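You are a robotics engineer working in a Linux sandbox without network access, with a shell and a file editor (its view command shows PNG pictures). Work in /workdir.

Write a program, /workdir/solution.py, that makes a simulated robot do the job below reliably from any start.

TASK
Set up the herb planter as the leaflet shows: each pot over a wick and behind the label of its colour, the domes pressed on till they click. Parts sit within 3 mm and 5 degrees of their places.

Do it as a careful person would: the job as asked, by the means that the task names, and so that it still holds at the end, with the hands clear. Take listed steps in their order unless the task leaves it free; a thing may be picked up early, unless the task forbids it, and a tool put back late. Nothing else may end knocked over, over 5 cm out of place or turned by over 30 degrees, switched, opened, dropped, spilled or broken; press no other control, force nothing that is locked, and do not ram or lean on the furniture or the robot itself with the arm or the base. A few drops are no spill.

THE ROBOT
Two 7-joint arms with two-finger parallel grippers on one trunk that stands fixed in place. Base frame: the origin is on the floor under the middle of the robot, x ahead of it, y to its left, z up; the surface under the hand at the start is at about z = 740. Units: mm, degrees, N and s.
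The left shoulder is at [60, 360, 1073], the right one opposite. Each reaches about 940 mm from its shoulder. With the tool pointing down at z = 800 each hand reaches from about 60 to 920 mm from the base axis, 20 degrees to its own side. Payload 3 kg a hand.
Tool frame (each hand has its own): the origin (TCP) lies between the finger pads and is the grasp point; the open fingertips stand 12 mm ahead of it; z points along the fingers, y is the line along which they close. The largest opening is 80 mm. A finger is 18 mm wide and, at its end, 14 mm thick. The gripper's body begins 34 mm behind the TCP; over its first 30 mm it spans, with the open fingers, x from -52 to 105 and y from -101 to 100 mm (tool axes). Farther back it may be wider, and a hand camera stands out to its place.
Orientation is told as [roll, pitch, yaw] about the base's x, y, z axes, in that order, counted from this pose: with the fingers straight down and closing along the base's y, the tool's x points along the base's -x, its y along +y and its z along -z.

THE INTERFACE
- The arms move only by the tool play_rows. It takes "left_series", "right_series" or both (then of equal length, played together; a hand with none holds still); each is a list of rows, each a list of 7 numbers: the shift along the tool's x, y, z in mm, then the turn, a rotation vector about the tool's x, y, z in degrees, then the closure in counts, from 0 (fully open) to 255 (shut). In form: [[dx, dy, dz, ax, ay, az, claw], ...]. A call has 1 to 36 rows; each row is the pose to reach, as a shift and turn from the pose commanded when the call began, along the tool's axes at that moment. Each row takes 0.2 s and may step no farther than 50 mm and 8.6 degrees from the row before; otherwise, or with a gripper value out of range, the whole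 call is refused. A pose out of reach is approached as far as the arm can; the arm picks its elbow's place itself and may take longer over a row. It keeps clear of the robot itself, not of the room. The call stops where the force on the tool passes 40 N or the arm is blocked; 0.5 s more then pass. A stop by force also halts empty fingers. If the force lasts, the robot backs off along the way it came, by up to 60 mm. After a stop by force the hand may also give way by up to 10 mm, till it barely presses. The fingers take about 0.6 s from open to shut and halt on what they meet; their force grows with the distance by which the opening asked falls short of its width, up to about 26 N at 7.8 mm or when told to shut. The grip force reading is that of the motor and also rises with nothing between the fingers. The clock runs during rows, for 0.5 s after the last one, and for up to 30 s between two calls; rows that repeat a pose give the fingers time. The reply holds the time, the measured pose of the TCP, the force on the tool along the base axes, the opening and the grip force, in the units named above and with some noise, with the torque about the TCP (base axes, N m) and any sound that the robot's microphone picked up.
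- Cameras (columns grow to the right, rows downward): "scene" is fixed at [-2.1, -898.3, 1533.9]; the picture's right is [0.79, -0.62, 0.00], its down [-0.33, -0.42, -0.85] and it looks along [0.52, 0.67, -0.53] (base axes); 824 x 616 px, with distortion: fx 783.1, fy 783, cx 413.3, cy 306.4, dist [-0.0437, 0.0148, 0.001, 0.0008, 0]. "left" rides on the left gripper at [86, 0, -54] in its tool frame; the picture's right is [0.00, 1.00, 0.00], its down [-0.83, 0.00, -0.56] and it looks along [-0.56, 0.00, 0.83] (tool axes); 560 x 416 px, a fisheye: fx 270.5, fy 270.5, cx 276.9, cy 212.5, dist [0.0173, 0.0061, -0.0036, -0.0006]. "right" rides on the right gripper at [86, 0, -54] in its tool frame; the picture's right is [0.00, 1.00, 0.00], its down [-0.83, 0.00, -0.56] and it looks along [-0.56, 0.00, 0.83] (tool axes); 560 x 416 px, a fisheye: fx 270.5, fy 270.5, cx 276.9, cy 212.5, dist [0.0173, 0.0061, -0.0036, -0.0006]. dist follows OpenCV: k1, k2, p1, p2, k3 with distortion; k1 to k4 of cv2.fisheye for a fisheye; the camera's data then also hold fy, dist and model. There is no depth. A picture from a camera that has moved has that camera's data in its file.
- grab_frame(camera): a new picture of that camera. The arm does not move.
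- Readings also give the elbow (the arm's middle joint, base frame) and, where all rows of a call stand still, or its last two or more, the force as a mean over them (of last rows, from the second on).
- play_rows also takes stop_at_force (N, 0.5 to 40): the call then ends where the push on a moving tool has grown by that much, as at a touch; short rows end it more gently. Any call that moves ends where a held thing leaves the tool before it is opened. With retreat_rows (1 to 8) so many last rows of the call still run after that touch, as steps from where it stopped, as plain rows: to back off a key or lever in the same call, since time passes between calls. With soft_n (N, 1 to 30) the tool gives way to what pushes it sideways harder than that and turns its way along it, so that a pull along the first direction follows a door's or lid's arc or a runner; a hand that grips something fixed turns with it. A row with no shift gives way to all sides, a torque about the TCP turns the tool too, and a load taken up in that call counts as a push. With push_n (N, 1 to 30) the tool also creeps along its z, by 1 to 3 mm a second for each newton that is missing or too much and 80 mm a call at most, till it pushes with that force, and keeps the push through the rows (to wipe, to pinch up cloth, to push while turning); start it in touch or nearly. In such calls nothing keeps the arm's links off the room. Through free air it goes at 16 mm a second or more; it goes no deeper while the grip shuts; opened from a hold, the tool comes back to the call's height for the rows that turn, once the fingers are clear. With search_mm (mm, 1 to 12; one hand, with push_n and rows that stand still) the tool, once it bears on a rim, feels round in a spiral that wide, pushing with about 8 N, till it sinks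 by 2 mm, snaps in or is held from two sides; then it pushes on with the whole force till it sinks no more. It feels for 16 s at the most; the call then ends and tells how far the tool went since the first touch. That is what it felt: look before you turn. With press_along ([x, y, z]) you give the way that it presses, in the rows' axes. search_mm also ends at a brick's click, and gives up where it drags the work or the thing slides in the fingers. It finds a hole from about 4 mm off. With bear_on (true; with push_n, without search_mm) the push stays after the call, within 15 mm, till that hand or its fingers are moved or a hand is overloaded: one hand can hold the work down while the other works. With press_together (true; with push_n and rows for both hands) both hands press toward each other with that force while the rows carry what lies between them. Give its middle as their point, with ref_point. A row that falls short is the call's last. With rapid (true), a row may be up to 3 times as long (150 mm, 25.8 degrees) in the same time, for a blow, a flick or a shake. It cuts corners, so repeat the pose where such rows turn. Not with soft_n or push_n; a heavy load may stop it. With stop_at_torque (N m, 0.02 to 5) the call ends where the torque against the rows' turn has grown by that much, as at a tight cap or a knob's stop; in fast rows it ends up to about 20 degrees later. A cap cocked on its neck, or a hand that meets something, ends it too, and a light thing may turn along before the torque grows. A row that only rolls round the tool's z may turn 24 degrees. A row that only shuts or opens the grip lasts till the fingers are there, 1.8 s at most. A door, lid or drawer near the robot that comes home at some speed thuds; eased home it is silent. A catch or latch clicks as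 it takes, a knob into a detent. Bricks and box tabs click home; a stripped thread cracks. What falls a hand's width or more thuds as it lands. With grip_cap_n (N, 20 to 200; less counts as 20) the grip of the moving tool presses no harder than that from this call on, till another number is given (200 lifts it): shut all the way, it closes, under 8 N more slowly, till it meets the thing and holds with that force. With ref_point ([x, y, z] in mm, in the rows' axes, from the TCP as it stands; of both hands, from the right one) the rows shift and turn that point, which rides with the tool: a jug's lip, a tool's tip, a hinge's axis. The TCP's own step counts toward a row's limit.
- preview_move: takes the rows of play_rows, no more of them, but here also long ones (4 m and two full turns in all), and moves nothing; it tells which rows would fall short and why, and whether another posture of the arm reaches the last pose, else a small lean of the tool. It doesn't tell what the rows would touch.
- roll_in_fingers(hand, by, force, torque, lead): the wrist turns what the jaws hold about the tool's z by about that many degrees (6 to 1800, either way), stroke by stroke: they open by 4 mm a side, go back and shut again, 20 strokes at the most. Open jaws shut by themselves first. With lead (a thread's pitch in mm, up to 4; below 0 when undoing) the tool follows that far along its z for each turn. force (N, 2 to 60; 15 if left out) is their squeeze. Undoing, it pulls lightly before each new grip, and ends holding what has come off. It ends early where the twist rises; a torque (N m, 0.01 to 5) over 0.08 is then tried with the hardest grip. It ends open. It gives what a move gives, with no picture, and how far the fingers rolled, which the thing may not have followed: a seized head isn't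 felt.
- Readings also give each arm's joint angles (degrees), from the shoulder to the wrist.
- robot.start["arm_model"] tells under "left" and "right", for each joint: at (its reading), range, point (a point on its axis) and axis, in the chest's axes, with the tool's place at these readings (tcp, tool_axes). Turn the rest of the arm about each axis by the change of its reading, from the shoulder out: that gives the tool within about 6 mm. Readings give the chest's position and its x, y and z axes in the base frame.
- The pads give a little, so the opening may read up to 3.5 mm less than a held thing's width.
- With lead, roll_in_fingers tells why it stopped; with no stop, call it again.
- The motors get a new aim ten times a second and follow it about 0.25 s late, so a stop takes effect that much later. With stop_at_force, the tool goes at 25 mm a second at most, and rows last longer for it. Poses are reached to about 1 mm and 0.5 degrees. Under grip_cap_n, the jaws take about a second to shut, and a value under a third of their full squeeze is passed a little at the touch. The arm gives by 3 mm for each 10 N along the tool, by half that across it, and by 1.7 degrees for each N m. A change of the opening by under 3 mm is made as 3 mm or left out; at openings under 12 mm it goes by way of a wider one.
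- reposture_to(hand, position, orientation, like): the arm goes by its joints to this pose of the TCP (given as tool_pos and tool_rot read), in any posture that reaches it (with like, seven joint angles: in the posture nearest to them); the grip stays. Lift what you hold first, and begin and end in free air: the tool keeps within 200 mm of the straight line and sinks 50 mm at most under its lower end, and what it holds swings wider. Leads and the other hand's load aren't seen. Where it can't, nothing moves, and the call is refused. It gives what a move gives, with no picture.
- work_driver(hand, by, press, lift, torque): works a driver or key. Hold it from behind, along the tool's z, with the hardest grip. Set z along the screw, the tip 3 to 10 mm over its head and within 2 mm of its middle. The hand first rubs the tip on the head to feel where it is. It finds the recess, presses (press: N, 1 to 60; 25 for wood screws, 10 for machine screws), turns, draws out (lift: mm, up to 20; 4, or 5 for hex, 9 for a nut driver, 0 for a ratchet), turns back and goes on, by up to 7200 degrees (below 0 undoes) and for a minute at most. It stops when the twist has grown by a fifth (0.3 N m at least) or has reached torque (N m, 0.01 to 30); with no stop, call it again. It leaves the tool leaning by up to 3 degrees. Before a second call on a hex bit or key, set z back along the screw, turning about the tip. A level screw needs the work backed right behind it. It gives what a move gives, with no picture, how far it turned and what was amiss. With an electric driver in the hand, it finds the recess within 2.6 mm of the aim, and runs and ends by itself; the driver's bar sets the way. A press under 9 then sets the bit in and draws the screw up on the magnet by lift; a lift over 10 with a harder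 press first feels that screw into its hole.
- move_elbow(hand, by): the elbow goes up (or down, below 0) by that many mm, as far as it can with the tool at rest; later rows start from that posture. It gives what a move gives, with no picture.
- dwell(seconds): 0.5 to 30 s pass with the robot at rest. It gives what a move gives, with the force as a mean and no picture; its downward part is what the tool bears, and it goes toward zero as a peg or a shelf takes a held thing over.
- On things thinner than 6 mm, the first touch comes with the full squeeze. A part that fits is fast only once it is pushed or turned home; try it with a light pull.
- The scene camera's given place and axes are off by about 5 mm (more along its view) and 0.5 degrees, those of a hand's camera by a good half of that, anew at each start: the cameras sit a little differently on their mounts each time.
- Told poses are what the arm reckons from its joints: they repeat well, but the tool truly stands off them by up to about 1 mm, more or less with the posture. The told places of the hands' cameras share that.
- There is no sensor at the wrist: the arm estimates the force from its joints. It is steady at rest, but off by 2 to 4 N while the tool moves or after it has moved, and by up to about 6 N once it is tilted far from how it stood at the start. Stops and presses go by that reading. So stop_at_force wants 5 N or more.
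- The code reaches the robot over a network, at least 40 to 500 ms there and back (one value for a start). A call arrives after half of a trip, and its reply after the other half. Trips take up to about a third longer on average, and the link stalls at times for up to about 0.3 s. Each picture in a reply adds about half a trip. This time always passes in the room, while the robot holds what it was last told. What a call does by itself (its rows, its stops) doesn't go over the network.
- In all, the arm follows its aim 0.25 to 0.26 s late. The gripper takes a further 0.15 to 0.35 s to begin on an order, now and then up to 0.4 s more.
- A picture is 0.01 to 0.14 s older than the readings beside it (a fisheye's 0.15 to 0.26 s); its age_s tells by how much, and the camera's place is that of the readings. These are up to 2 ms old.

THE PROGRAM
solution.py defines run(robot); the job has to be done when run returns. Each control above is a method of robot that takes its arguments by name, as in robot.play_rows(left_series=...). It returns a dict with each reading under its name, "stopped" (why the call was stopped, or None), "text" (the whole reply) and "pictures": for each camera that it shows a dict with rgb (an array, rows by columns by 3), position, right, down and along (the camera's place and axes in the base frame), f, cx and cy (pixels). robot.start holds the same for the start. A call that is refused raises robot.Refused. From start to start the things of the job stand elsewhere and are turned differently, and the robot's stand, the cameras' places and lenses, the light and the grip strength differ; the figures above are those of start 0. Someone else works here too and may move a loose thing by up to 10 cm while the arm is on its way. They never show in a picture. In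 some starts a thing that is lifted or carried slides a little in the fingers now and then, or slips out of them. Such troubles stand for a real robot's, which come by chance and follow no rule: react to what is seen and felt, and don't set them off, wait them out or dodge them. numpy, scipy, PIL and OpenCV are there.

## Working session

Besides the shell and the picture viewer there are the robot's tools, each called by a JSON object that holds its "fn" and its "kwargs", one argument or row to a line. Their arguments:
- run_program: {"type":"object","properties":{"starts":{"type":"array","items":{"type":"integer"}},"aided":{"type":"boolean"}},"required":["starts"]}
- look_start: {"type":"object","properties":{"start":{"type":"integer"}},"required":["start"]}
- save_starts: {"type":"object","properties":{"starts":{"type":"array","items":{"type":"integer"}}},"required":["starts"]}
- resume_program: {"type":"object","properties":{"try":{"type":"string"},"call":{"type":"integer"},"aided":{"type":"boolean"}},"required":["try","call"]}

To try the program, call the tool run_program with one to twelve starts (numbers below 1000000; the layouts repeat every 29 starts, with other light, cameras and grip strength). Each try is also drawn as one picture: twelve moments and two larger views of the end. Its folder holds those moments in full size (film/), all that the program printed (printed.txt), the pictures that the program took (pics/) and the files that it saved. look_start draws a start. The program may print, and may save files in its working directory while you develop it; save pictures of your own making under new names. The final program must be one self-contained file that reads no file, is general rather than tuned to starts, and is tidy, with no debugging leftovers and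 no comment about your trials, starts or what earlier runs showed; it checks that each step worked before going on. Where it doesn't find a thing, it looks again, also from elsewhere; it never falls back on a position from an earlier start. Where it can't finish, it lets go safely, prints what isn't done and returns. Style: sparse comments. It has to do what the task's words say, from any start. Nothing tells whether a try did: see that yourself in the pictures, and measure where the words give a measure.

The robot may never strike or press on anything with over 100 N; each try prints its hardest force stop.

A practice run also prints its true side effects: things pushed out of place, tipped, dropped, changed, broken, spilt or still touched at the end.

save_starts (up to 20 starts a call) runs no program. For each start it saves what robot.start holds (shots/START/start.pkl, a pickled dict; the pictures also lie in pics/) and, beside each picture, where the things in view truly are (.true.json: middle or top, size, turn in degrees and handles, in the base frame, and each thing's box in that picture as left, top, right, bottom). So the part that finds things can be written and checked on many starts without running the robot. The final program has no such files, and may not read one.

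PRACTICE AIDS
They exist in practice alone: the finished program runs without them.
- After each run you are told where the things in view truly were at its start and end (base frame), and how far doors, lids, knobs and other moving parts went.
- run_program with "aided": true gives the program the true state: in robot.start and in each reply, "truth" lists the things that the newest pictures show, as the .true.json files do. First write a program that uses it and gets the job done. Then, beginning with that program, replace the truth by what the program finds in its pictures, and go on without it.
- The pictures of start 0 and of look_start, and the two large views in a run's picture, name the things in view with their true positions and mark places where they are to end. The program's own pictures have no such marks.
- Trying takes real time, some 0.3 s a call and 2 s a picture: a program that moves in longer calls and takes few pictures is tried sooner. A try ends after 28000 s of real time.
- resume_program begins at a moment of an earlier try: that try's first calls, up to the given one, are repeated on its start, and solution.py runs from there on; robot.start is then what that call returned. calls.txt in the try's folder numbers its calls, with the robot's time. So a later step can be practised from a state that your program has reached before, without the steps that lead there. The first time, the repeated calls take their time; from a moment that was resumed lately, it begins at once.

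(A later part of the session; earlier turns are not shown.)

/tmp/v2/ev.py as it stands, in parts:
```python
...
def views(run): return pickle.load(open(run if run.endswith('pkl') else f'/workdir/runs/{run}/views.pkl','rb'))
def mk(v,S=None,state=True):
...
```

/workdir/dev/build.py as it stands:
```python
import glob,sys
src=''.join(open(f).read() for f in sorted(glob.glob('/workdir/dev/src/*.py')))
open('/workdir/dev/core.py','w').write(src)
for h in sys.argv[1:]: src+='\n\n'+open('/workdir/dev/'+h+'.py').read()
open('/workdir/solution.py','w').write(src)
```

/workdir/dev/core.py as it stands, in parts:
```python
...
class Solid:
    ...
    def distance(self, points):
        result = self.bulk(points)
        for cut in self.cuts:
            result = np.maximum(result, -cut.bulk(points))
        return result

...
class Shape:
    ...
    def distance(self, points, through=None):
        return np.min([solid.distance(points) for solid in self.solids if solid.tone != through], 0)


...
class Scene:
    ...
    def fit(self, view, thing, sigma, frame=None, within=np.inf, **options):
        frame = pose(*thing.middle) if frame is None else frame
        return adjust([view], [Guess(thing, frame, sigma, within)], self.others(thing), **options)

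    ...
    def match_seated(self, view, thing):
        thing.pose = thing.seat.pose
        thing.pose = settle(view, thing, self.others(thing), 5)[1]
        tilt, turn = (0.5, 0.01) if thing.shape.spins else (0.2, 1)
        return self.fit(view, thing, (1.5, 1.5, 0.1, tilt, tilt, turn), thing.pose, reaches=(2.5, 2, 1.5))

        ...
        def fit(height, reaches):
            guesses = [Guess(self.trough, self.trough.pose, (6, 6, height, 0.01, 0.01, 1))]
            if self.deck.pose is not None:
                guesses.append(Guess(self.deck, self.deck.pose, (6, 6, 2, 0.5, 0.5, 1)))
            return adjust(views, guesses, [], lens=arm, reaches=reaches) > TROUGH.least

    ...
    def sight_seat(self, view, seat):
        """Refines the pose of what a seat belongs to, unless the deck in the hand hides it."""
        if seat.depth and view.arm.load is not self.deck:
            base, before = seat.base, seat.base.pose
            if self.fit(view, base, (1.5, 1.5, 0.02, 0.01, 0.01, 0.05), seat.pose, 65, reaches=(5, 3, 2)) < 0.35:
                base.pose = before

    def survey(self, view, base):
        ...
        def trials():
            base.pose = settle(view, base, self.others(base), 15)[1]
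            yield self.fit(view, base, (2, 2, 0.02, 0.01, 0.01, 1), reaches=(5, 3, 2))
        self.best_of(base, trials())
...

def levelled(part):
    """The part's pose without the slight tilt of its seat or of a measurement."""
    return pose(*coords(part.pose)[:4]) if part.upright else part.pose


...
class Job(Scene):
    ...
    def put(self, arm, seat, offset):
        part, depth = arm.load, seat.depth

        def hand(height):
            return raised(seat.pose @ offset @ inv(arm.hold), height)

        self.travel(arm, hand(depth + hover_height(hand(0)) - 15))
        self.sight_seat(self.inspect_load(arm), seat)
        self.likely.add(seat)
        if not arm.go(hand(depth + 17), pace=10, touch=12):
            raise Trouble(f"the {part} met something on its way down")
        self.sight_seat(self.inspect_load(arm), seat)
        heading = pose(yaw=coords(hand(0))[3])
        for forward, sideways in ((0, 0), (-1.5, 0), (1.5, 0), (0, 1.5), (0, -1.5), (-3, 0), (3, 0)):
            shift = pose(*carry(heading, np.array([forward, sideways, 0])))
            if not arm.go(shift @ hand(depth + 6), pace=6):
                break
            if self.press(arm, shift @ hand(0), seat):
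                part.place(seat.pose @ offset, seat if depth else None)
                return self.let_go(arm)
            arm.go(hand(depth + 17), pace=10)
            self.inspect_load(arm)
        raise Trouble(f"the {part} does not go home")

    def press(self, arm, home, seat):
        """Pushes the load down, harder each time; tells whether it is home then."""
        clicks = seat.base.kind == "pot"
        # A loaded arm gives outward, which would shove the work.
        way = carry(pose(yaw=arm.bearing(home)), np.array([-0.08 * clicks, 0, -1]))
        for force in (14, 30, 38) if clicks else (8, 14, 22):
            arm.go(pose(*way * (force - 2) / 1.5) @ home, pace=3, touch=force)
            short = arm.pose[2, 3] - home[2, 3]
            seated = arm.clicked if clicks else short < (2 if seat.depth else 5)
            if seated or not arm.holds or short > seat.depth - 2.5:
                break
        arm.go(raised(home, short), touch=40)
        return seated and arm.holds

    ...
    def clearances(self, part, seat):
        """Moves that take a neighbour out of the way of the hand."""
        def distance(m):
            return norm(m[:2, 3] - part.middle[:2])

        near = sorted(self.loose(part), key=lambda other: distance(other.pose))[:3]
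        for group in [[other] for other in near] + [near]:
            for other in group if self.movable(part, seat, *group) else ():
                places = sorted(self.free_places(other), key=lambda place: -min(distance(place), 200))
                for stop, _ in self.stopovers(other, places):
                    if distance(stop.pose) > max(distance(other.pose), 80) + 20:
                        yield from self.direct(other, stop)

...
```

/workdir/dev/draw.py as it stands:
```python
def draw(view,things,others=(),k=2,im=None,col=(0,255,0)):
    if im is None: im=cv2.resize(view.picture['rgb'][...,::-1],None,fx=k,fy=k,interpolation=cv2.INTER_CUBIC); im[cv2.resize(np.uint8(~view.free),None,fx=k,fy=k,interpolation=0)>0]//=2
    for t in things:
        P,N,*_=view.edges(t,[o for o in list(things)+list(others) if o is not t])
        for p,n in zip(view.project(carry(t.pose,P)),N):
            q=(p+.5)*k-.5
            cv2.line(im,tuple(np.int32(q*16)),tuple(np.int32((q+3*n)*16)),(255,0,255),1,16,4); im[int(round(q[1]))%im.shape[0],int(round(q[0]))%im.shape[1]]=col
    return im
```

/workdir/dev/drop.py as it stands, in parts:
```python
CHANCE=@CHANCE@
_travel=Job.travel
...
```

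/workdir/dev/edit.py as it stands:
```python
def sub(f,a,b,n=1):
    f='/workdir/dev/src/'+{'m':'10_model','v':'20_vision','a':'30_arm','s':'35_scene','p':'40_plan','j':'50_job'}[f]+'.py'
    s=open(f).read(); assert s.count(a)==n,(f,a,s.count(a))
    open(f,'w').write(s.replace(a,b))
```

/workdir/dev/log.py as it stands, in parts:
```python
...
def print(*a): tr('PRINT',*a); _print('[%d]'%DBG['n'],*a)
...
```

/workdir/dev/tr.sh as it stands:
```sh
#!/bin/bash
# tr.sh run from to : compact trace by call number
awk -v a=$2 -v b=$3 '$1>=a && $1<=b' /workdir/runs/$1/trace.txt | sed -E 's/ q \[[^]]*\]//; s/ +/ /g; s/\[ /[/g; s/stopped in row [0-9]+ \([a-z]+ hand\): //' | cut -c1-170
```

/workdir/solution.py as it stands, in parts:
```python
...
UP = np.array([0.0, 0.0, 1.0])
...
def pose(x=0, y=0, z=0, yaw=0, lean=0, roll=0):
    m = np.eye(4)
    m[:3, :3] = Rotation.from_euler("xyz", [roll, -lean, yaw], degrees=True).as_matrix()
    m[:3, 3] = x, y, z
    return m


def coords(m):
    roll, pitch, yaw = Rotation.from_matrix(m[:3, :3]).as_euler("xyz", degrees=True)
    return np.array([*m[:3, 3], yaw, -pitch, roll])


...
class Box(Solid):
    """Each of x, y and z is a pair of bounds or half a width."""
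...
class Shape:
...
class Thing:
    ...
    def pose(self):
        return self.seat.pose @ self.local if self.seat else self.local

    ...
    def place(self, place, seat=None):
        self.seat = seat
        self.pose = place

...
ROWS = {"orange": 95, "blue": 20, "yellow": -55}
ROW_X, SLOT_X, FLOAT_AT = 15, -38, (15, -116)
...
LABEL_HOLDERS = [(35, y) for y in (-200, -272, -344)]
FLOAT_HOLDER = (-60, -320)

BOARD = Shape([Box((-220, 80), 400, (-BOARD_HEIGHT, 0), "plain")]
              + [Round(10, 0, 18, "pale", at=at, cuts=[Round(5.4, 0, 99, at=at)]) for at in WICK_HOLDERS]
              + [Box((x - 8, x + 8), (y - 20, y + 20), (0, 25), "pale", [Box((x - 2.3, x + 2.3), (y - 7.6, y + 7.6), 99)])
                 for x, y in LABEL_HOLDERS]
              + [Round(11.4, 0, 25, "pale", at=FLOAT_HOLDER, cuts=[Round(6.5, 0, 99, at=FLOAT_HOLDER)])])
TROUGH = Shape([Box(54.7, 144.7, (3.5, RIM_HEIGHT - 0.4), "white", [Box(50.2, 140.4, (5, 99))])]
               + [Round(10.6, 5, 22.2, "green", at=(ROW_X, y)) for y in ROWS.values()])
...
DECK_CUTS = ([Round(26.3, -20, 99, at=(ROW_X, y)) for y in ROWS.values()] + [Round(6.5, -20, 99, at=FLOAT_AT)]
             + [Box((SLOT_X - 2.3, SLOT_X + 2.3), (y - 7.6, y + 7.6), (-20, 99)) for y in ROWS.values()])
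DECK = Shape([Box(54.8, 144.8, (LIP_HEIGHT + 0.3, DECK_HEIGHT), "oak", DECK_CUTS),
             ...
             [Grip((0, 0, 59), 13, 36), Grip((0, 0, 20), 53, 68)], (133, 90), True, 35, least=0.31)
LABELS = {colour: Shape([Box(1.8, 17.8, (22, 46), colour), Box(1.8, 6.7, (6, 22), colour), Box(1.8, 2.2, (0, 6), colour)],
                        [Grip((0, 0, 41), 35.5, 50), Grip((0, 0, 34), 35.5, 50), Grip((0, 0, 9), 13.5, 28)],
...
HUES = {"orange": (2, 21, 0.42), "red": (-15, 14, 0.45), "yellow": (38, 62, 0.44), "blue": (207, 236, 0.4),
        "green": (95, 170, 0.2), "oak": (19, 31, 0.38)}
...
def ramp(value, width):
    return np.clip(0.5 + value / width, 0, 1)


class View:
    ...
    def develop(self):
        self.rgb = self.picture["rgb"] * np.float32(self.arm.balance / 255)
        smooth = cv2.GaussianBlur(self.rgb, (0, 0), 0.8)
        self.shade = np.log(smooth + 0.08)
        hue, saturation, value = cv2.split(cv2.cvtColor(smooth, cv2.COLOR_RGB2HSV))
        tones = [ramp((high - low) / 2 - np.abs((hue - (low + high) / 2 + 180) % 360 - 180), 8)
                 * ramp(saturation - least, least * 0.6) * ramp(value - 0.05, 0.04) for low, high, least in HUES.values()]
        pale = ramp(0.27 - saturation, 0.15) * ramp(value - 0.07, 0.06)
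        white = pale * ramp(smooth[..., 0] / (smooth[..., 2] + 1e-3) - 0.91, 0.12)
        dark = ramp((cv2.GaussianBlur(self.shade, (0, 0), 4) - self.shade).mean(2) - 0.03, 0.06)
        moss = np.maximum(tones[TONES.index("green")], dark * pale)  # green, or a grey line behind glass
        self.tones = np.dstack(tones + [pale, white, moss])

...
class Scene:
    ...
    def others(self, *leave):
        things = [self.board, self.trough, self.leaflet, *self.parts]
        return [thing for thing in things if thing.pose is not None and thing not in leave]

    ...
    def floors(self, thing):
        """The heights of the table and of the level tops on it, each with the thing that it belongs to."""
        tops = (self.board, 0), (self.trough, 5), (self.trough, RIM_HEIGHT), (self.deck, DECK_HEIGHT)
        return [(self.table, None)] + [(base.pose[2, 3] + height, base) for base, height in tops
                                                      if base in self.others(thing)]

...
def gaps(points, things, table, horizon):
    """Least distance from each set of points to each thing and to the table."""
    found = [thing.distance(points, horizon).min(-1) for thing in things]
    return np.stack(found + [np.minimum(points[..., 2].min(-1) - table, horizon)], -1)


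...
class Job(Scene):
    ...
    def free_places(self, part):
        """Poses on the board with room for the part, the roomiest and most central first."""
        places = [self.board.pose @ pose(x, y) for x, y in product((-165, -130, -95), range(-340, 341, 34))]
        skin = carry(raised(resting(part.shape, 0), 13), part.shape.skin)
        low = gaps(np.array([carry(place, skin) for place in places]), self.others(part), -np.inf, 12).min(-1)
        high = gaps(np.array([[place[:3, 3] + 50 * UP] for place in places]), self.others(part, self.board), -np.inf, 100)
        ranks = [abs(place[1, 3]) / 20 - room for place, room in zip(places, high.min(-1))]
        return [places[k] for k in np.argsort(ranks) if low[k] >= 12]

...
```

```bash
cd /workdir/dev; cat > e28.py <<'E'
import re,glob,sys,collections
for kind in sys.argv[2:]:
  print(kind)
  for f in sorted(glob.glob(f'/workdir/runs/{sys.argv[1]}*/trace.txt')):
    cur=[]; out=[]
    for l in open(f):
        m=re.search(r' press (\d+) \[([^]]*)\] miss \[([^]]*)\].*F \[([^]]*)\].*?(OK|STOP)(.*)',l)
        if m: cur.append((float(m[2].split()[2])+float(m[3].split()[2]),m[5],'c' if re.search('snap|click',m[6]) else '',float(m[4].split()[2])))
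        m=re.search(r'PRESS (.*) (True|False) short (\S+)',l)
        if m:
            if kind in m[1].split()[:2]:
                home=cur[-1][0]-float(m[3]); out.append('/'.join('%.1f%s%s'%(z-home,'' if s=='STOP' else 'o',c) for z,s,c,F in cur[:-1])+('+' if m[2]=='True' else '-'))
            cur=[]
    if out: print('  ',f.split('/')[-2][4:],' '.join(out)[:200])
E
python3 e28.py '01[2356]' dome deck wick pot
```

```text
dome
   start122 -0.5o/-2.4oc+ 2.0/-1.7oc+ 0.5/-3.2oc+
   start31 -1.3o+ 0.1o/-0.8oc+ 0.2o/-1.3oc+ 1.2o/-1.7oc+
   start63 0.0o/-1.2oc+ 1.7/-0.2c+ -0.5o/-2.1oc+
   start47 0.1o/-1.4oc+ 1.6/-1.7oc+ 0.6/-2.6oc+
   start151 1.8/-0.9oc+ 0.3/-2.5c+ 0.5/-2.5c+
   start48 -0.4o/-3.2oc+ -0.6o/-3.3oc+ 1.4/-1.7c+
   start60 1.2o/-0.9oc+ 0.4o/-1.9oc+ -0.9o+ 1.9o/0.9oc+
   start68 1.0/-1.0oc+ 0.5o/-0.8oc+ 0.2o/-0.8oc+
deck
   start122 0.4+
   start31 0.4+
   start53 0.4o+
   start63 0.7+
   start30 0.3+
   start32 -2.2o+
   start36 0.7+
   start37 1.3+
   start45 5.4- 5.1- 6.2- 6.1- 5.7- 5.8- 7.3- 7.3- 0.4o+ 6.2- 6.3- 7.4- 6.5- 7.6- 6.7- 6.9- 6.9- -0.7o+
   start47 0.2o+
   start151 0.2+
   start48 0.1o+
   start60 -1.2o+
   start68 0.4o+
wick
   start122 0.4+ 0.5+ 4.2/4.3/0.8+
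   start31 0.6+ 14.0- 17.2- 17.1- -1.2o+ 0.8+
   start53 0.0+ 0.3o+ 0.2+
   start63 12.2/0.0+ 12.9/0.5+ 0.1+
   start45 13.1/0.3o+ 36.6- 36.9- 36.3- 35.4- 35.3- 34.3- 3.7+ 15.1- 15.8- 15.0- 14.0- 15.3- 15.2- 15.1- 15.2- 0.6+
   start46 0.1+ 0.3+ 0.1+
   start47 13.3/1.0+ 0.4+
   start151 0.4+ 0.0+ 0.7+
   start48 0.7+ 0.3o+ 0.1+
   start60 0.8o+ 0.4o+ 0.6o+
   start68 -0.1o+ 13.7- 1.6+ 0.6o+
pot
   start122 0.3+ 0.3o+ 0.1+
   start31 0.1+ 0.5+ -0.2o+
   start63 -0.1+ 0.2+ 0.0+
   start47 -0.2+ 0.4+ 0.3o+ 0.1+ 0.4+
   start151 0.4+ 0.2+ 0.3+
   start48 -0.2o+ -0.1o+ -0.6o+
   start60 1.2+ 1.6+ 2.5/2.2/2.1- 2.5/2.0o+
   start68 0.5o+ 0.7+ 0.3o+
```

```bash
cd /workdir; dev/tr.sh 016_start48 266 280 | cut -c1-175; cd dev; python3 e28.py '01[2356]' label float
```

```text
266 463 r put 3 [599.6 -24.3 877.9 -0.1 18.8 -0. ] miss [-0.2 -0.4 0.1] gap 35.2 F [0.4 1.2 1.2] OK 
267 463 LOOK 81 inspect_load<put right
267 463 check_hold blue label None 0.70 moved [0. -0. 0.] at [599.5 -24.8 836.3 -0.6 -0.1 -0.1] err [-0.4 0.2 -0.7] 
268 464 r put 3 [601.1 -24.3 866.9 -0.1 18.8 -0. ] miss [-0.8 -0. -0.5] gap 35.2 F [-0.7 1.4 1.3] OK 
269 467 r press 12 [601.1 -24.3 834.9 -0.1 18.8 -0. ] miss [-0.2 0.3 7.5] gap 35.2 F [-2. 0.7 1.7] STOP the force on the tool change 
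270 469 r press 5 [601.1 -24.3 830.9 -0.1 18.8 -0. ] miss [-0.1 0.5 11.4] gap 35.2 F [-2.1 1.2 1.3] STOP the force on the tool changed 
271 471 r press 7 [601.1 -24.3 825.6 -0.1 18.8 -0. ] miss [0.1 0.8 16.7] gap 35.2 F [-1.5 0.7 2.6] STOP the force on the tool changed 
272 472 r press 2 [601.1 -24.3 842.3 -0.1 18.8 -0. ] miss [0.1 -0.6 0. ] gap 35.2 F [1.3 0.8 0.3] OK 
272 472 PRESS blue label label of the blue row False short 3.4
273 474 r put 5 [599.6 -24.3 877.9 -0.1 18.8 -0. ] miss [0.5 -0.7 -0.9] gap 35.2 F [0.9 0.4 0.6] OK 
274 474 LOOK 82 inspect_load<put right
274 474 check_hold blue label None 0.64 moved [0.5 -0. -3.9] at [600.4 -25.1 831.4 -0.5 -1.6 -0. ] err [0. -0.1 -0.6] 
275 475 r put 3 [598.2 -22.8 870.8 -0.1 19.9 0. ] miss [0.3 -0.1 0. ] gap 35.2 F [1. -0.1 1. ] OK 
276 478 r press 12 [598.2 -22.8 838.8 -0.1 19.9 0. ] miss [0.5 -0.2 3.3] gap 35.2 F [-0.4 0.2 4.2] STOP the force on the tool change 
277 479 r press 2 [598.2 -22.8 842.1 -0.1 19.9 0. ] miss [0.5 -0.2 0. ] gap 35.2 F [-0.6 0.5 3.9] OK 
277 479 PRESS blue label label of the blue row True short -0.7
278 481 r let_go 3 [598.2 -22.8 842.1 -0.1 19.9 0. ] miss [0.6 -0.2 0. ] gap 44.2 F [-0.6 0.4 3.8] OK 
279 483 r let_go 8 [598.2 -22.8 917.9 -0.1 19.9 0. ] miss [-0.1 -0.6 0.1] gap 44.2 F [0. 1.5 2.4] OK 
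280 483 LOOK 83 fill<insist right
280 483 confirm blue label True 0.92 moved [-1.1 1.8 0. ] at [598.8 -22.4 797.2 -0.5 0.2 0.2] err [-1.3 0.5 0.2] label of the blue row
280 483 PICK yellow label right cost 14.6 [674.7 -244.8 753.9 -0.5 0. 0. ] grip [0. 0. 41. 0. 15. 0.]
label
   start122 -0.3+ -0.2o+ -0.4+
   start31 -1.0o+ -0.2o+ -0.2o+
   start63 0.0o+ 0.2o+ 0.3+
   start47 -1.0o+ 3.4/3.0/2.9- 2.9/3.2/3.1- 3.2/3.1/3.0- 21.1- 21.4- 3.1/3.0/2.9- 3.0/3.0/2.9- 21.2- -0.4+ 21.4- 3.3/3.2/3.1- 3.5/3.2/3.2- 21.4- 21.2- 3.3/3.1/3.1- 3.3/3.2/3.2- 21.5- -0.8+ 20.8- 3.0/2.9/2.8- 3.5
   start151 0.7+ 0.3+ 0.0+
   start48 21.0- 20.6- -1.4o+ 21.2- 21.3- 3.5/3.4/3.4- -0.7+ 0.3+
   start60 24.7- 2.6/2.6/2.4- 23.9- 2.6/2.5/2.5- 2.5/2.4/2.3- 24.3- 24.3- 0.2o+ 25.6- 25.6- 25.2- 25.4- 25.4- 25.4- 25.4- 0.4+ 24.3- 2.3/2.3/2.4- 24.1- 2.3/2.2/2.3- 2.5/2.6/2.4- 24.6- 24.8- -0.5o+ 2.1/2.1/1.9+ 2
   start68 0.0o+ 0.4+ 0.5o+
float
   start122 0.6+ 1.2+
   start31 48.9- 0.6+
   start63 0.5+
   start47 0.2+ 46.3/-1.5+
   start151 -0.4+ 48.6- -0.1+
   start48 -0.1+ -0.1+
   start60 47.6- 47.6- 47.7- 46.9/46.9/46.8- 46.9/46.9/46.6- 47.2/47.2/47.1- 47.0/47.0/46.8- 1.4+ -0.6o+
   start68 0.1+ 0.6o+
```

```bash
cd /workdir/dev; cat > p4.py <<'E'
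from edit import sub
sub('s',"""        tilt, turn = (0.5, 0.01) if thing.shape.spins else (0.2, 1)
        return self.fit(view, thing, (1.5, 1.5, 0.1, tilt, tilt, turn), thing.pose, reaches=(2.5, 2, 1.5))""",
"""        tilt = 0.01 if thing is self.deck else 0.4
        turn = 0.01 if thing.shape.spins else 1
        return self.fit(view, thing, (1.5, 1.5, 0.005, tilt, tilt, turn), thing.pose, reaches=(2.5, 2, 1.5))""")
sub('s',"""            if self.fit(view, base, (1.5, 1.5, 0.02, 0.01, 0.01, 0.05), seat.pose, 65, reaches=(5, 3, 2)) < 0.35:
                base.pose = before
""","""            score = self.fit(view, base, (1.5, 1.5, 0.005, 0.01, 0.01, 0.05), seat.pose, 65, reaches=(5, 3, 2))
            if score < base.shape.least:
                base.pose = before
""")
sub('s',"(2, 2, 0.02, 0.01, 0.01, 1)","(2, 2, 0.005, 0.01, 0.01, 1)")
sub('j',"short < (2 if seat.depth else 5)","short < (min(force / 4, 4) if seat.depth else 5)")
sub('j',"in ((0, 0), (-1.5, 0), (1.5, 0), (0, 1.5), (0, -1.5), (-3, 0), (3, 0)):","in FEELING:")
sub('j',"""def levelled(part):""","""# Offsets, ahead of the hand and to its side, at which a part feels for its seat.
FEELING = (0, 0), (-1.3, 0), (1.3, 0), (0, 1.5), (0, -1.5), (-2.7, 0), (2.7, 0), *product((-2, 2), repeat=2)


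def levelled(part):""")
sub('j',"max(distance(other.pose), 80) + 20","max(distance(other.pose), 60) + 20")
E
python3 p4.py; python3 build.py; cat > e29.py <<'E'
from ev import *
import collections,warnings; warnings.simplefilter('ignore')
R=collections.defaultdict(list)
for run in sorted(glob.glob('/workdir/runs/01[26]_*/views.pkl'))[int(sys.argv[1])::2]:
    for i,v in enumerate(views(run)):
        for f in v['fits']:
            if f[0]=='confirm' and f[3] and v['tag'] in('fill<insist','look_from<review'):
                S,vw=mk(v); p=min((p for p in S.parts if p.kind==f[1] and p.colour==f[2] and p.pose is not None),key=lambda p:norm((p.pose-f[6])[:3,3]))
                if p.seat: R[f[1],v['tag']].append((f[5],S.match_seated(vw,p)))
for k,a in sorted(R.items()): a=np.array(a); print(k,len(a),'old med %.2f new %.2f'%tuple(np.median(a,0)),'lowest',a[np.argsort(a[:,1])[:3]].round(2).tolist())
E
export OMP_NUM_THREADS=1 OPENBLAS_NUM_THREADS=1; python3 e29.py 0 > a.txt & python3 e29.py 1 > b.txt; wait; cat a.txt b.txt; awk 'length>120{print FILENAME":"FNR": "length}' src/*.py
```

```text
('deck', 'fill<insist') 4 old med 0.91 new 0.88 lowest [[0.79, 0.59], [0.89, 0.86], [0.92, 0.9]]
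('dome', 'fill<insist') 9 old med 0.55 new 0.55 lowest [[0.53, 0.53], [0.54, 0.53], [0.55, 0.54]]
('dome', 'look_from<review') 3 old med 0.58 new 0.52 lowest [[0.58, 0.0], [0.46, 0.52], [0.69, 0.63]]
('float', 'fill<insist') 3 old med 0.70 new 0.70 lowest [[0.0, 0.0], [0.7, 0.7], [0.8, 0.79]]
('float', 'look_from<review') 1 old med 0.60 new 0.68 lowest [[0.6, 0.68]]
('label', 'fill<insist') 9 old med 0.84 new 0.84 lowest [[0.63, 0.63], [0.67, 0.67], [0.7, 0.68]]
('label', 'look_from<review') 3 old med 0.84 new 0.84 lowest [[0.75, 0.7], [0.9, 0.84], [0.84, 0.87]]
('pot', 'fill<insist') 9 old med 0.79 new 0.79 lowest [[0.66, 0.66], [0.68, 0.69], [0.72, 0.71]]
('wick', 'fill<insist') 12 old med 0.84 new 0.83 lowest [[0.63, 0.63], [0.71, 0.72], [0.77, 0.77]]
('deck', 'fill<insist') 4 old med 0.89 new 0.85 lowest [[0.8, 0.79], [0.89, 0.84], [0.89, 0.87]]
('dome', 'fill<insist') 12 old med 0.56 new 0.56 lowest [[0.55, 0.54], [0.55, 0.55], [0.55, 0.55]]
('dome', 'look_from<review') 6 old med 0.57 new 0.56 lowest [[0.54, 0.37], [0.62, 0.44], [0.5, 0.55]]
('float', 'fill<insist') 5 old med 0.72 new 0.73 lowest [[0.0, 0.0], [0.65, 0.65], [0.72, 0.73]]
('float', 'look_from<review') 3 old med 0.69 new 0.71 lowest [[0.69, 0.66], [0.0, 0.71], [0.71, 0.71]]
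('label', 'fill<insist') 12 old med 0.83 new 0.83 lowest [[0.6, 0.59], [0.62, 0.62], [0.64, 0.64]]
('label', 'look_from<review') 6 old med 0.81 new 0.82 lowest [[0.75, 0.61], [0.62, 0.68], [0.88, 0.81]]
('pot', 'fill<insist') 12 old med 0.80 new 0.80 lowest [[0.72, 0.71], [0.71, 0.71], [0.73, 0.73]]
('wick', 'fill<insist') 12 old med 0.75 new 0.75 lowest [[0.57, 0.57], [0.6, 0.6], [0.63, 0.63]]
src/10_model.py:265: 122
src/10_model.py:286: 122
src/20_vision.py:31: 122
src/50_job.py:259: 122
```

```bash
cd /workdir/dev; cat > p5.py <<'E'
from edit import sub
sub('s',"""        tilt = 0.01 if thing is self.deck else 0.4
        turn = 0.01 if thing.shape.spins else 1
        return self.fit(view, thing, (1.5, 1.5, 0.005, tilt, tilt, turn), thing.pose, reaches=(2.5, 2, 1.5))""",
"""        tilt, turn = (0.5, 0.01) if thing.shape.spins else (0.2, 1)
        score = self.fit(view, thing, (1.5, 1.5, 0.1, tilt, tilt, turn), thing.pose, reaches=(2.5, 2, 1.5))
        thing.local = pose(*coords(thing.local) * [1, 1, 0, 1, 0, 0])
        return score""")
sub('m',"""              + [Box((x - 8, x + 8), (y - 20, y + 20), (0, 25), "pale", [Box((x - 2.3, x + 2.3), (y - 7.6, y + 7.6), 99)])
                 for x, y in LABEL_HOLDERS]""","""              + [Box((x - 8, x + 8), (y - 20, y + 20), (0, 25), "pale", [slot(x, y)]) for x, y in LABEL_HOLDERS]""")
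sub('m',"""             + [Box((SLOT_X - 2.3, SLOT_X + 2.3), (y - 7.6, y + 7.6), (-20, 99)) for y in ROWS.values()])""","""             + [slot(SLOT_X, y) for y in ROWS.values()])""")
sub('m',"""FLOAT_HOLDER = (-60, -320)

""","""FLOAT_HOLDER = (-60, -320)


def slot(x, y):
    return Box((x - 2.3, x + 2.3), (y - 7.6, y + 7.6), (-20, 99))


""")
sub('m',"""LABELS = {colour: Shape([Box(1.8, 17.8, (22, 46), colour), Box(1.8, 6.7, (6, 22), colour), Box(1.8, 2.2, (0, 6), colour)],""",
"""LABELS = {colour: Shape([Box(1.8, y, z, colour) for y, z in ((17.8, (22, 46)), (6.7, (6, 22)), (2.2, (0, 6)))],""")
sub('v',"""                 * ramp(saturation - least, least * 0.6) * ramp(value - 0.05, 0.04) for low, high, least in HUES.values()]""",
"""                 * ramp(saturation - least, least * 0.6) * ramp(value - 0.05, 0.04)
                 for low, high, least in HUES.values()]""")
sub('j',"""        high = gaps(np.array([[place[:3, 3] + 50 * UP] for place in places]), self.others(part, self.board), -np.inf, 100)
        ranks = [abs(place[1, 3]) / 20 - room for place, room in zip(places, high.min(-1))]""",
"""        above = np.array([[place[:3, 3] + 50 * UP] for place in places])
        high = gaps(above, self.others(part, self.board), -np.inf, 100).min(-1)
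        ranks = [abs(place[1, 3]) / 20 - room for place, room in zip(places, high)]""")
sub('s',"""        return [(self.table, None)] + [(base.pose[2, 3] + height, base) for base, height in tops
                                                      if base in self.others(thing)]""","""        known = self.others(thing)
        return [(self.table, None)] + [(base.pose[2, 3] + height, base) for base, height in tops if base in known]""")
E
python3 p5.py; python3 build.py; awk 'length>120{print FILENAME":"FNR": "length}' src/*.py; python3 -m pyflakes ../solution.py 2>&1 | head; python3 -c "import sys; sys.path.insert(0,'..'); import solution; print('ok')"; rm -rf ../__pycache__
```

```text
python3.13: No module named pyflakes
ok
```

{"fn": "run_program", "kwargs": {
  "starts": [1015,1025,1040,1028]
}}

```text
start 1015: the program ran to its end; ended at 490 s after 301 calls; force stops 0; side effects: none; picture: runs/017_start1015/film.png
truly, at the start (base frame, mm): wick stick middle [825.0, 160.0, 778.0], turned -90.0 degrees; wick stick middle [825.0, 222.0, 778.0], turned -90.0 degrees; wick stick middle [825.0, 284.0, 778.0], turned -90.0 degrees; oak deck middle [640.0, -45.0, 758.0], turned -90.0 degrees; orange herb pot middle [680.0, 275.0, 794.0], turned -90.0 degrees; blue herb pot middle [710.0, 168.0, 794.0], turned -25.0 degrees; yellow herb pot middle [630.0, 180.0, 794.0], turned -90.0 degrees; basil label middle [825.0, -317.0, 777.0], turned -90.0 degrees; thyme label middle [825.0, -389.0, 777.0], turned -90.0 degrees; parsley label middle [825.0, -245.0, 777.0], turned -90.0 degrees; level float middle [866.0, -383.0, 792.0], turned 76.0 degrees; clear dome middle [612.0, -261.0, 780.0], turned 82.0 degrees; clear dome middle [730.0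, -265.0, 780.0], turned -90.0 degrees; clear dome middle [622.0, -353.0, 780.0], turned 74.0 degrees; herb planter board middle [720.0, -45.0, 758.0], turned -90.0 degrees; planter trough middle [790.0, -45.0, 781.0], turned -90.0 degrees
truly, at the end (base frame, mm): oak deck middle [791.0, -44.0, 811.0], turned -90.0 degrees; orange herb pot middle [806.0, 52.0, 820.0], turned -110.0 degrees; blue herb pot middle [805.0, -25.0, 820.0], turned -38.0 degrees; yellow herb pot middle [805.0, -99.0, 820.0], turned -109.0 degrees; basil label middle [753.0, 51.0, 820.0], turned -90.0 degrees; thyme label middle [753.0, -24.0, 820.0], turned -90.0 degrees; parsley label middle [753.0, -99.0, 820.0], turned -90.0 degrees; level float middle [806.0, -160.0, 810.0], turned 136.0 degrees; clear dome middle [806.0, 52.0, 865.0], turned 112.0 degrees; clear dome middle [805.0, -99.0, 865.0], turned -80.0 degrees; clear dome middle [805.0, -25.0, 865.0], turned 98.0 degrees
Trying again: the float has moved
The planter is set up.

start 1025: the program ran to its end; ended at 633 s after 362 calls; force stops 0; side effects: none; picture: runs/017_start1025/film.png
truly, at the start (base frame, mm): wick stick middle [825.0, 260.0, 778.0], turned -90.0 degrees; wick stick middle [825.0, 322.0, 778.0], turned -90.0 degrees; wick stick middle [825.0, 384.0, 778.0], turned -90.0 degrees; oak deck middle [602.0, 43.0, 758.0], turned 83.0 degrees; orange herb pot middle [680.0, 375.0, 794.0], turned -90.0 degrees; blue herb pot middle [730.0, 275.0, 794.0], turned -90.0 degrees; yellow herb pot middle [630.0, 280.0, 794.0], turned -90.0 degrees; basil label middle [825.0, -217.0, 777.0], turned -90.0 degrees; thyme label middle [825.0, -289.0, 777.0], turned -90.0 degrees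; parsley label middle [825.0, -145.0, 777.0], turned -90.0 degrees; level float middle [785.0, -292.0, 792.0], turned 38.0 degrees; clear dome middle [640.0, -174.0, 780.0], turned -68.0 degrees; clear dome middle [748.0, -178.0, 780.0], turned 87.0 degrees; clear dome middle [615.0, -281.0, 780.0], turned -172.0 degrees; herb planter board middle [720.0, 55.0, 758.0], turned -90.0 degrees; planter trough middle [790.0, 55.0, 781.0], turned -90.0 degrees
truly, at the end (base frame, mm): oak deck middle [790.0, 55.0, 811.0], turned -90.0 degrees; orange herb pot middle [804.0, 150.0, 820.0], turned -127.0 degrees; blue herb pot middle [805.0, 75.0, 820.0], turned -109.0 degrees; yellow herb pot middle [804.0, 0.0, 820.0], turned -110.0 degrees; basil label middle [752.0, 150.0, 820.0], turned -90.0 degrees; thyme label middle [752.0, 75.0, 820.0], turned -90.0 degrees; parsley label middle [752.0, 0.0, 820.0], turned -89.0 degrees; level float middle [805.0, -60.0, 810.0], turned 59.0 degrees; clear dome middle [804.0, 150.0, 865.0], turned -39.0 degrees; clear dome middle [804.0, 0.0, 865.0], turned 97.0 degrees; clear dome middle [805.0, 75.0, 865.0], turned -142.0 degrees
Trying again: the deck slipped out of the fingers
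Trying again: the orange pot slipped out of the fingers
The planter is set up.

start 1040: the program ran to its end; ended at 572 s after 314 calls; force stops 0; side effects: none; picture: runs/017_start1040/film.png
truly, at the start (base frame, mm): wick stick middle [675.0, 260.0, 778.0], turned -90.0 degrees; wick stick middle [675.0, 322.0, 778.0], turned -90.0 degrees; wick stick middle [675.0, 384.0, 778.0], turned -90.0 degrees; oak deck middle [473.0, 66.0, 758.0], turned 103.0 degrees; orange herb pot middle [511.0, 365.0, 794.0], turned -82.0 degrees; blue herb pot middle [580.0, 275.0, 794.0], turned -90.0 degrees; yellow herb pot middle [480.0, 280.0, 794.0], turned -90.0 degrees; basil label middle [675.0, -217.0, 777.0], turned -90.0 degrees; thyme label middle [675.0, -289.0, 777.0], turned -90.0 degrees; parsley label middle [675.0, -145.0, 777.0], turned -90.0 degrees; level float middle [480.0, -387.0, 750.0], turned 5.0 degrees; clear dome middle [480.0, -165.0, 780.0], turned -90.0 degrees; clear dome middle [564.0, -150.0, 780.0], turned -66.0 degrees; clear dome middle [482.0, -246.0, 780.0], turned 110.0 degrees; planter trough middle [640.0, 55.0, 781.0], turned -90.0 degrees; herb planter board middle [570.0, 55.0, 758.0], turned -90.0 degrees
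truly, at the end (base frame, mm): oak deck middle [642.0, 56.0, 811.0], turned -90.0 degrees; orange herb pot middle [657.0, 151.0, 820.0], turned -101.0 degrees; blue herb pot middle [658.0, 76.0, 820.0], turned -110.0 degrees; yellow herb pot middle [658.0, 2.0, 820.0], turned -110.0 degrees; basil label middle [604.0, 151.0, 820.0], turned -90.0 degrees; thyme label middle [604.0, 76.0, 820.0], turned -90.0 degrees; parsley label middle [604.0, 1.0, 820.0], turned -90.0 degrees; level float middle [658.0, -59.0, 810.0], turned 162.0 degrees; clear dome middle [658.0, 2.0, 865.0], turned -79.0 degrees; clear dome middle [657.0, 151.0, 865.0], turned -35.0 degrees; clear dome middle [658.0, 76.0, 865.0], turned 130.0 degrees
The planter is set up.

start 1028: the program ran to its end; ended at 677 s after 338 calls; force stops 0; side effects: none; picture: runs/017_start1028/film.png
truly, at the start (base frame, mm): wick stick middle [825.0, 210.0, 778.0], turned -90.0 degrees; wick stick middle [825.0, 272.0, 778.0], turned -90.0 degrees; wick stick middle [825.0, 334.0, 778.0], turned -90.0 degrees; oak deck middle [640.0, 5.0, 758.0], turned -90.0 degrees; orange herb pot middle [680.0, 325.0, 794.0], turned -90.0 degrees; blue herb pot middle [710.0, 228.0, 794.0], turned -176.0 degrees; yellow herb pot middle [612.0, 232.0, 794.0], turned 76.0 degrees; basil label middle [825.0, -267.0, 777.0], turned -90.0 degrees; thyme label middle [825.0, -339.0, 777.0], turned -90.0 degrees; parsley label middle [825.0, -195.0, 777.0], turned -90.0 degrees; level float middle [785.0, -356.0, 792.0], turned -137.0 degrees; clear dome middle [630.0, -215.0, 780.0], turned -90.0 degrees; clear dome middle [730.0, -215.0, 780.0], turned -90.0 degrees; clear dome middle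 [640.0, -297.0, 780.0], turned 134.0 degrees; herb planter board middle [720.0, 5.0, 758.0], turned -90.0 degrees; planter trough middle [790.0, 5.0, 781.0], turned -90.0 degrees
truly, at the end (base frame, mm): oak deck middle [789.0, 5.0, 811.0], turned -89.0 degrees; orange herb pot middle [802.0, 101.0, 820.0], turned -110.0 degrees; blue herb pot middle [803.0, 25.0, 820.0], turned 163.0 degrees; yellow herb pot middle [804.0, -50.0, 820.0], turned 56.0 degrees; basil label middle [750.0, 99.0, 820.0], turned -89.0 degrees; thyme label middle [751.0, 25.0, 820.0], turned -89.0 degrees; parsley label middle [752.0, -50.0, 820.0], turned -90.0 degrees; level float middle [805.0, -112.0, 810.0], turned -103.0 degrees; clear dome middle [802.0, 101.0, 865.0], turned -59.0 degrees; clear dome middle [804.0, -50.0, 865.0], turned -80.0 degrees; clear dome middle [803.0, 25.0, 865.0], turned 175.0 degrees
Trying again: the blue pot has moved
Trying again: the right hand did not get there (stopped in row 12 (right hand): the held thing left the tool; the commanded pose is now the measured one)
The planter is set up.
```

```bash
cd /workdir; cp solution.py dev/solution_017.py; ls runs/017_start1028 runs/017_start1028/film | head -30
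```

```text
runs/017_start1028:
calls.txt
film
film.png
pics
printed.txt
solution.py

runs/017_start1028/film:
00_0s.png
01_27s.png
02_55s.png
03_97s.png
04_128s.png
05_164s.png
06_206s.png
07_259s.png
08_324s.png
09_444s.png
10_554s.png
11_677s.png
```

View /workdir/runs/017_start1028/film.png

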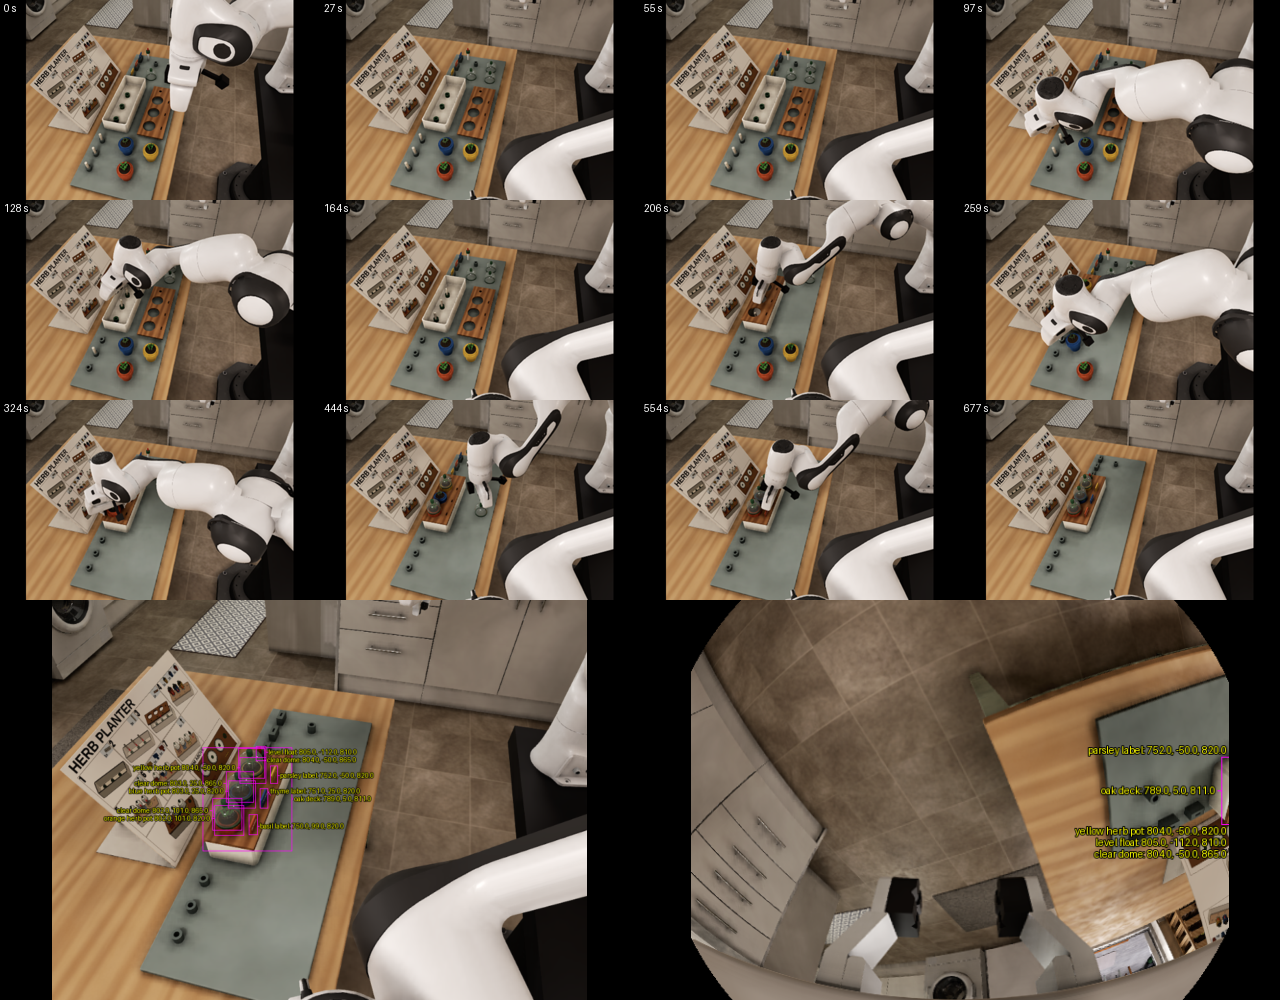

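```bash
cd /workdir; python3 dev/build.py truth log drop; sed -i "s/@CHANCE@/dict(wick=.3,deck=.6,pot=.4,dome=.4,label=.4,float=.6)/" solution.py
```

```text
(no output)
```

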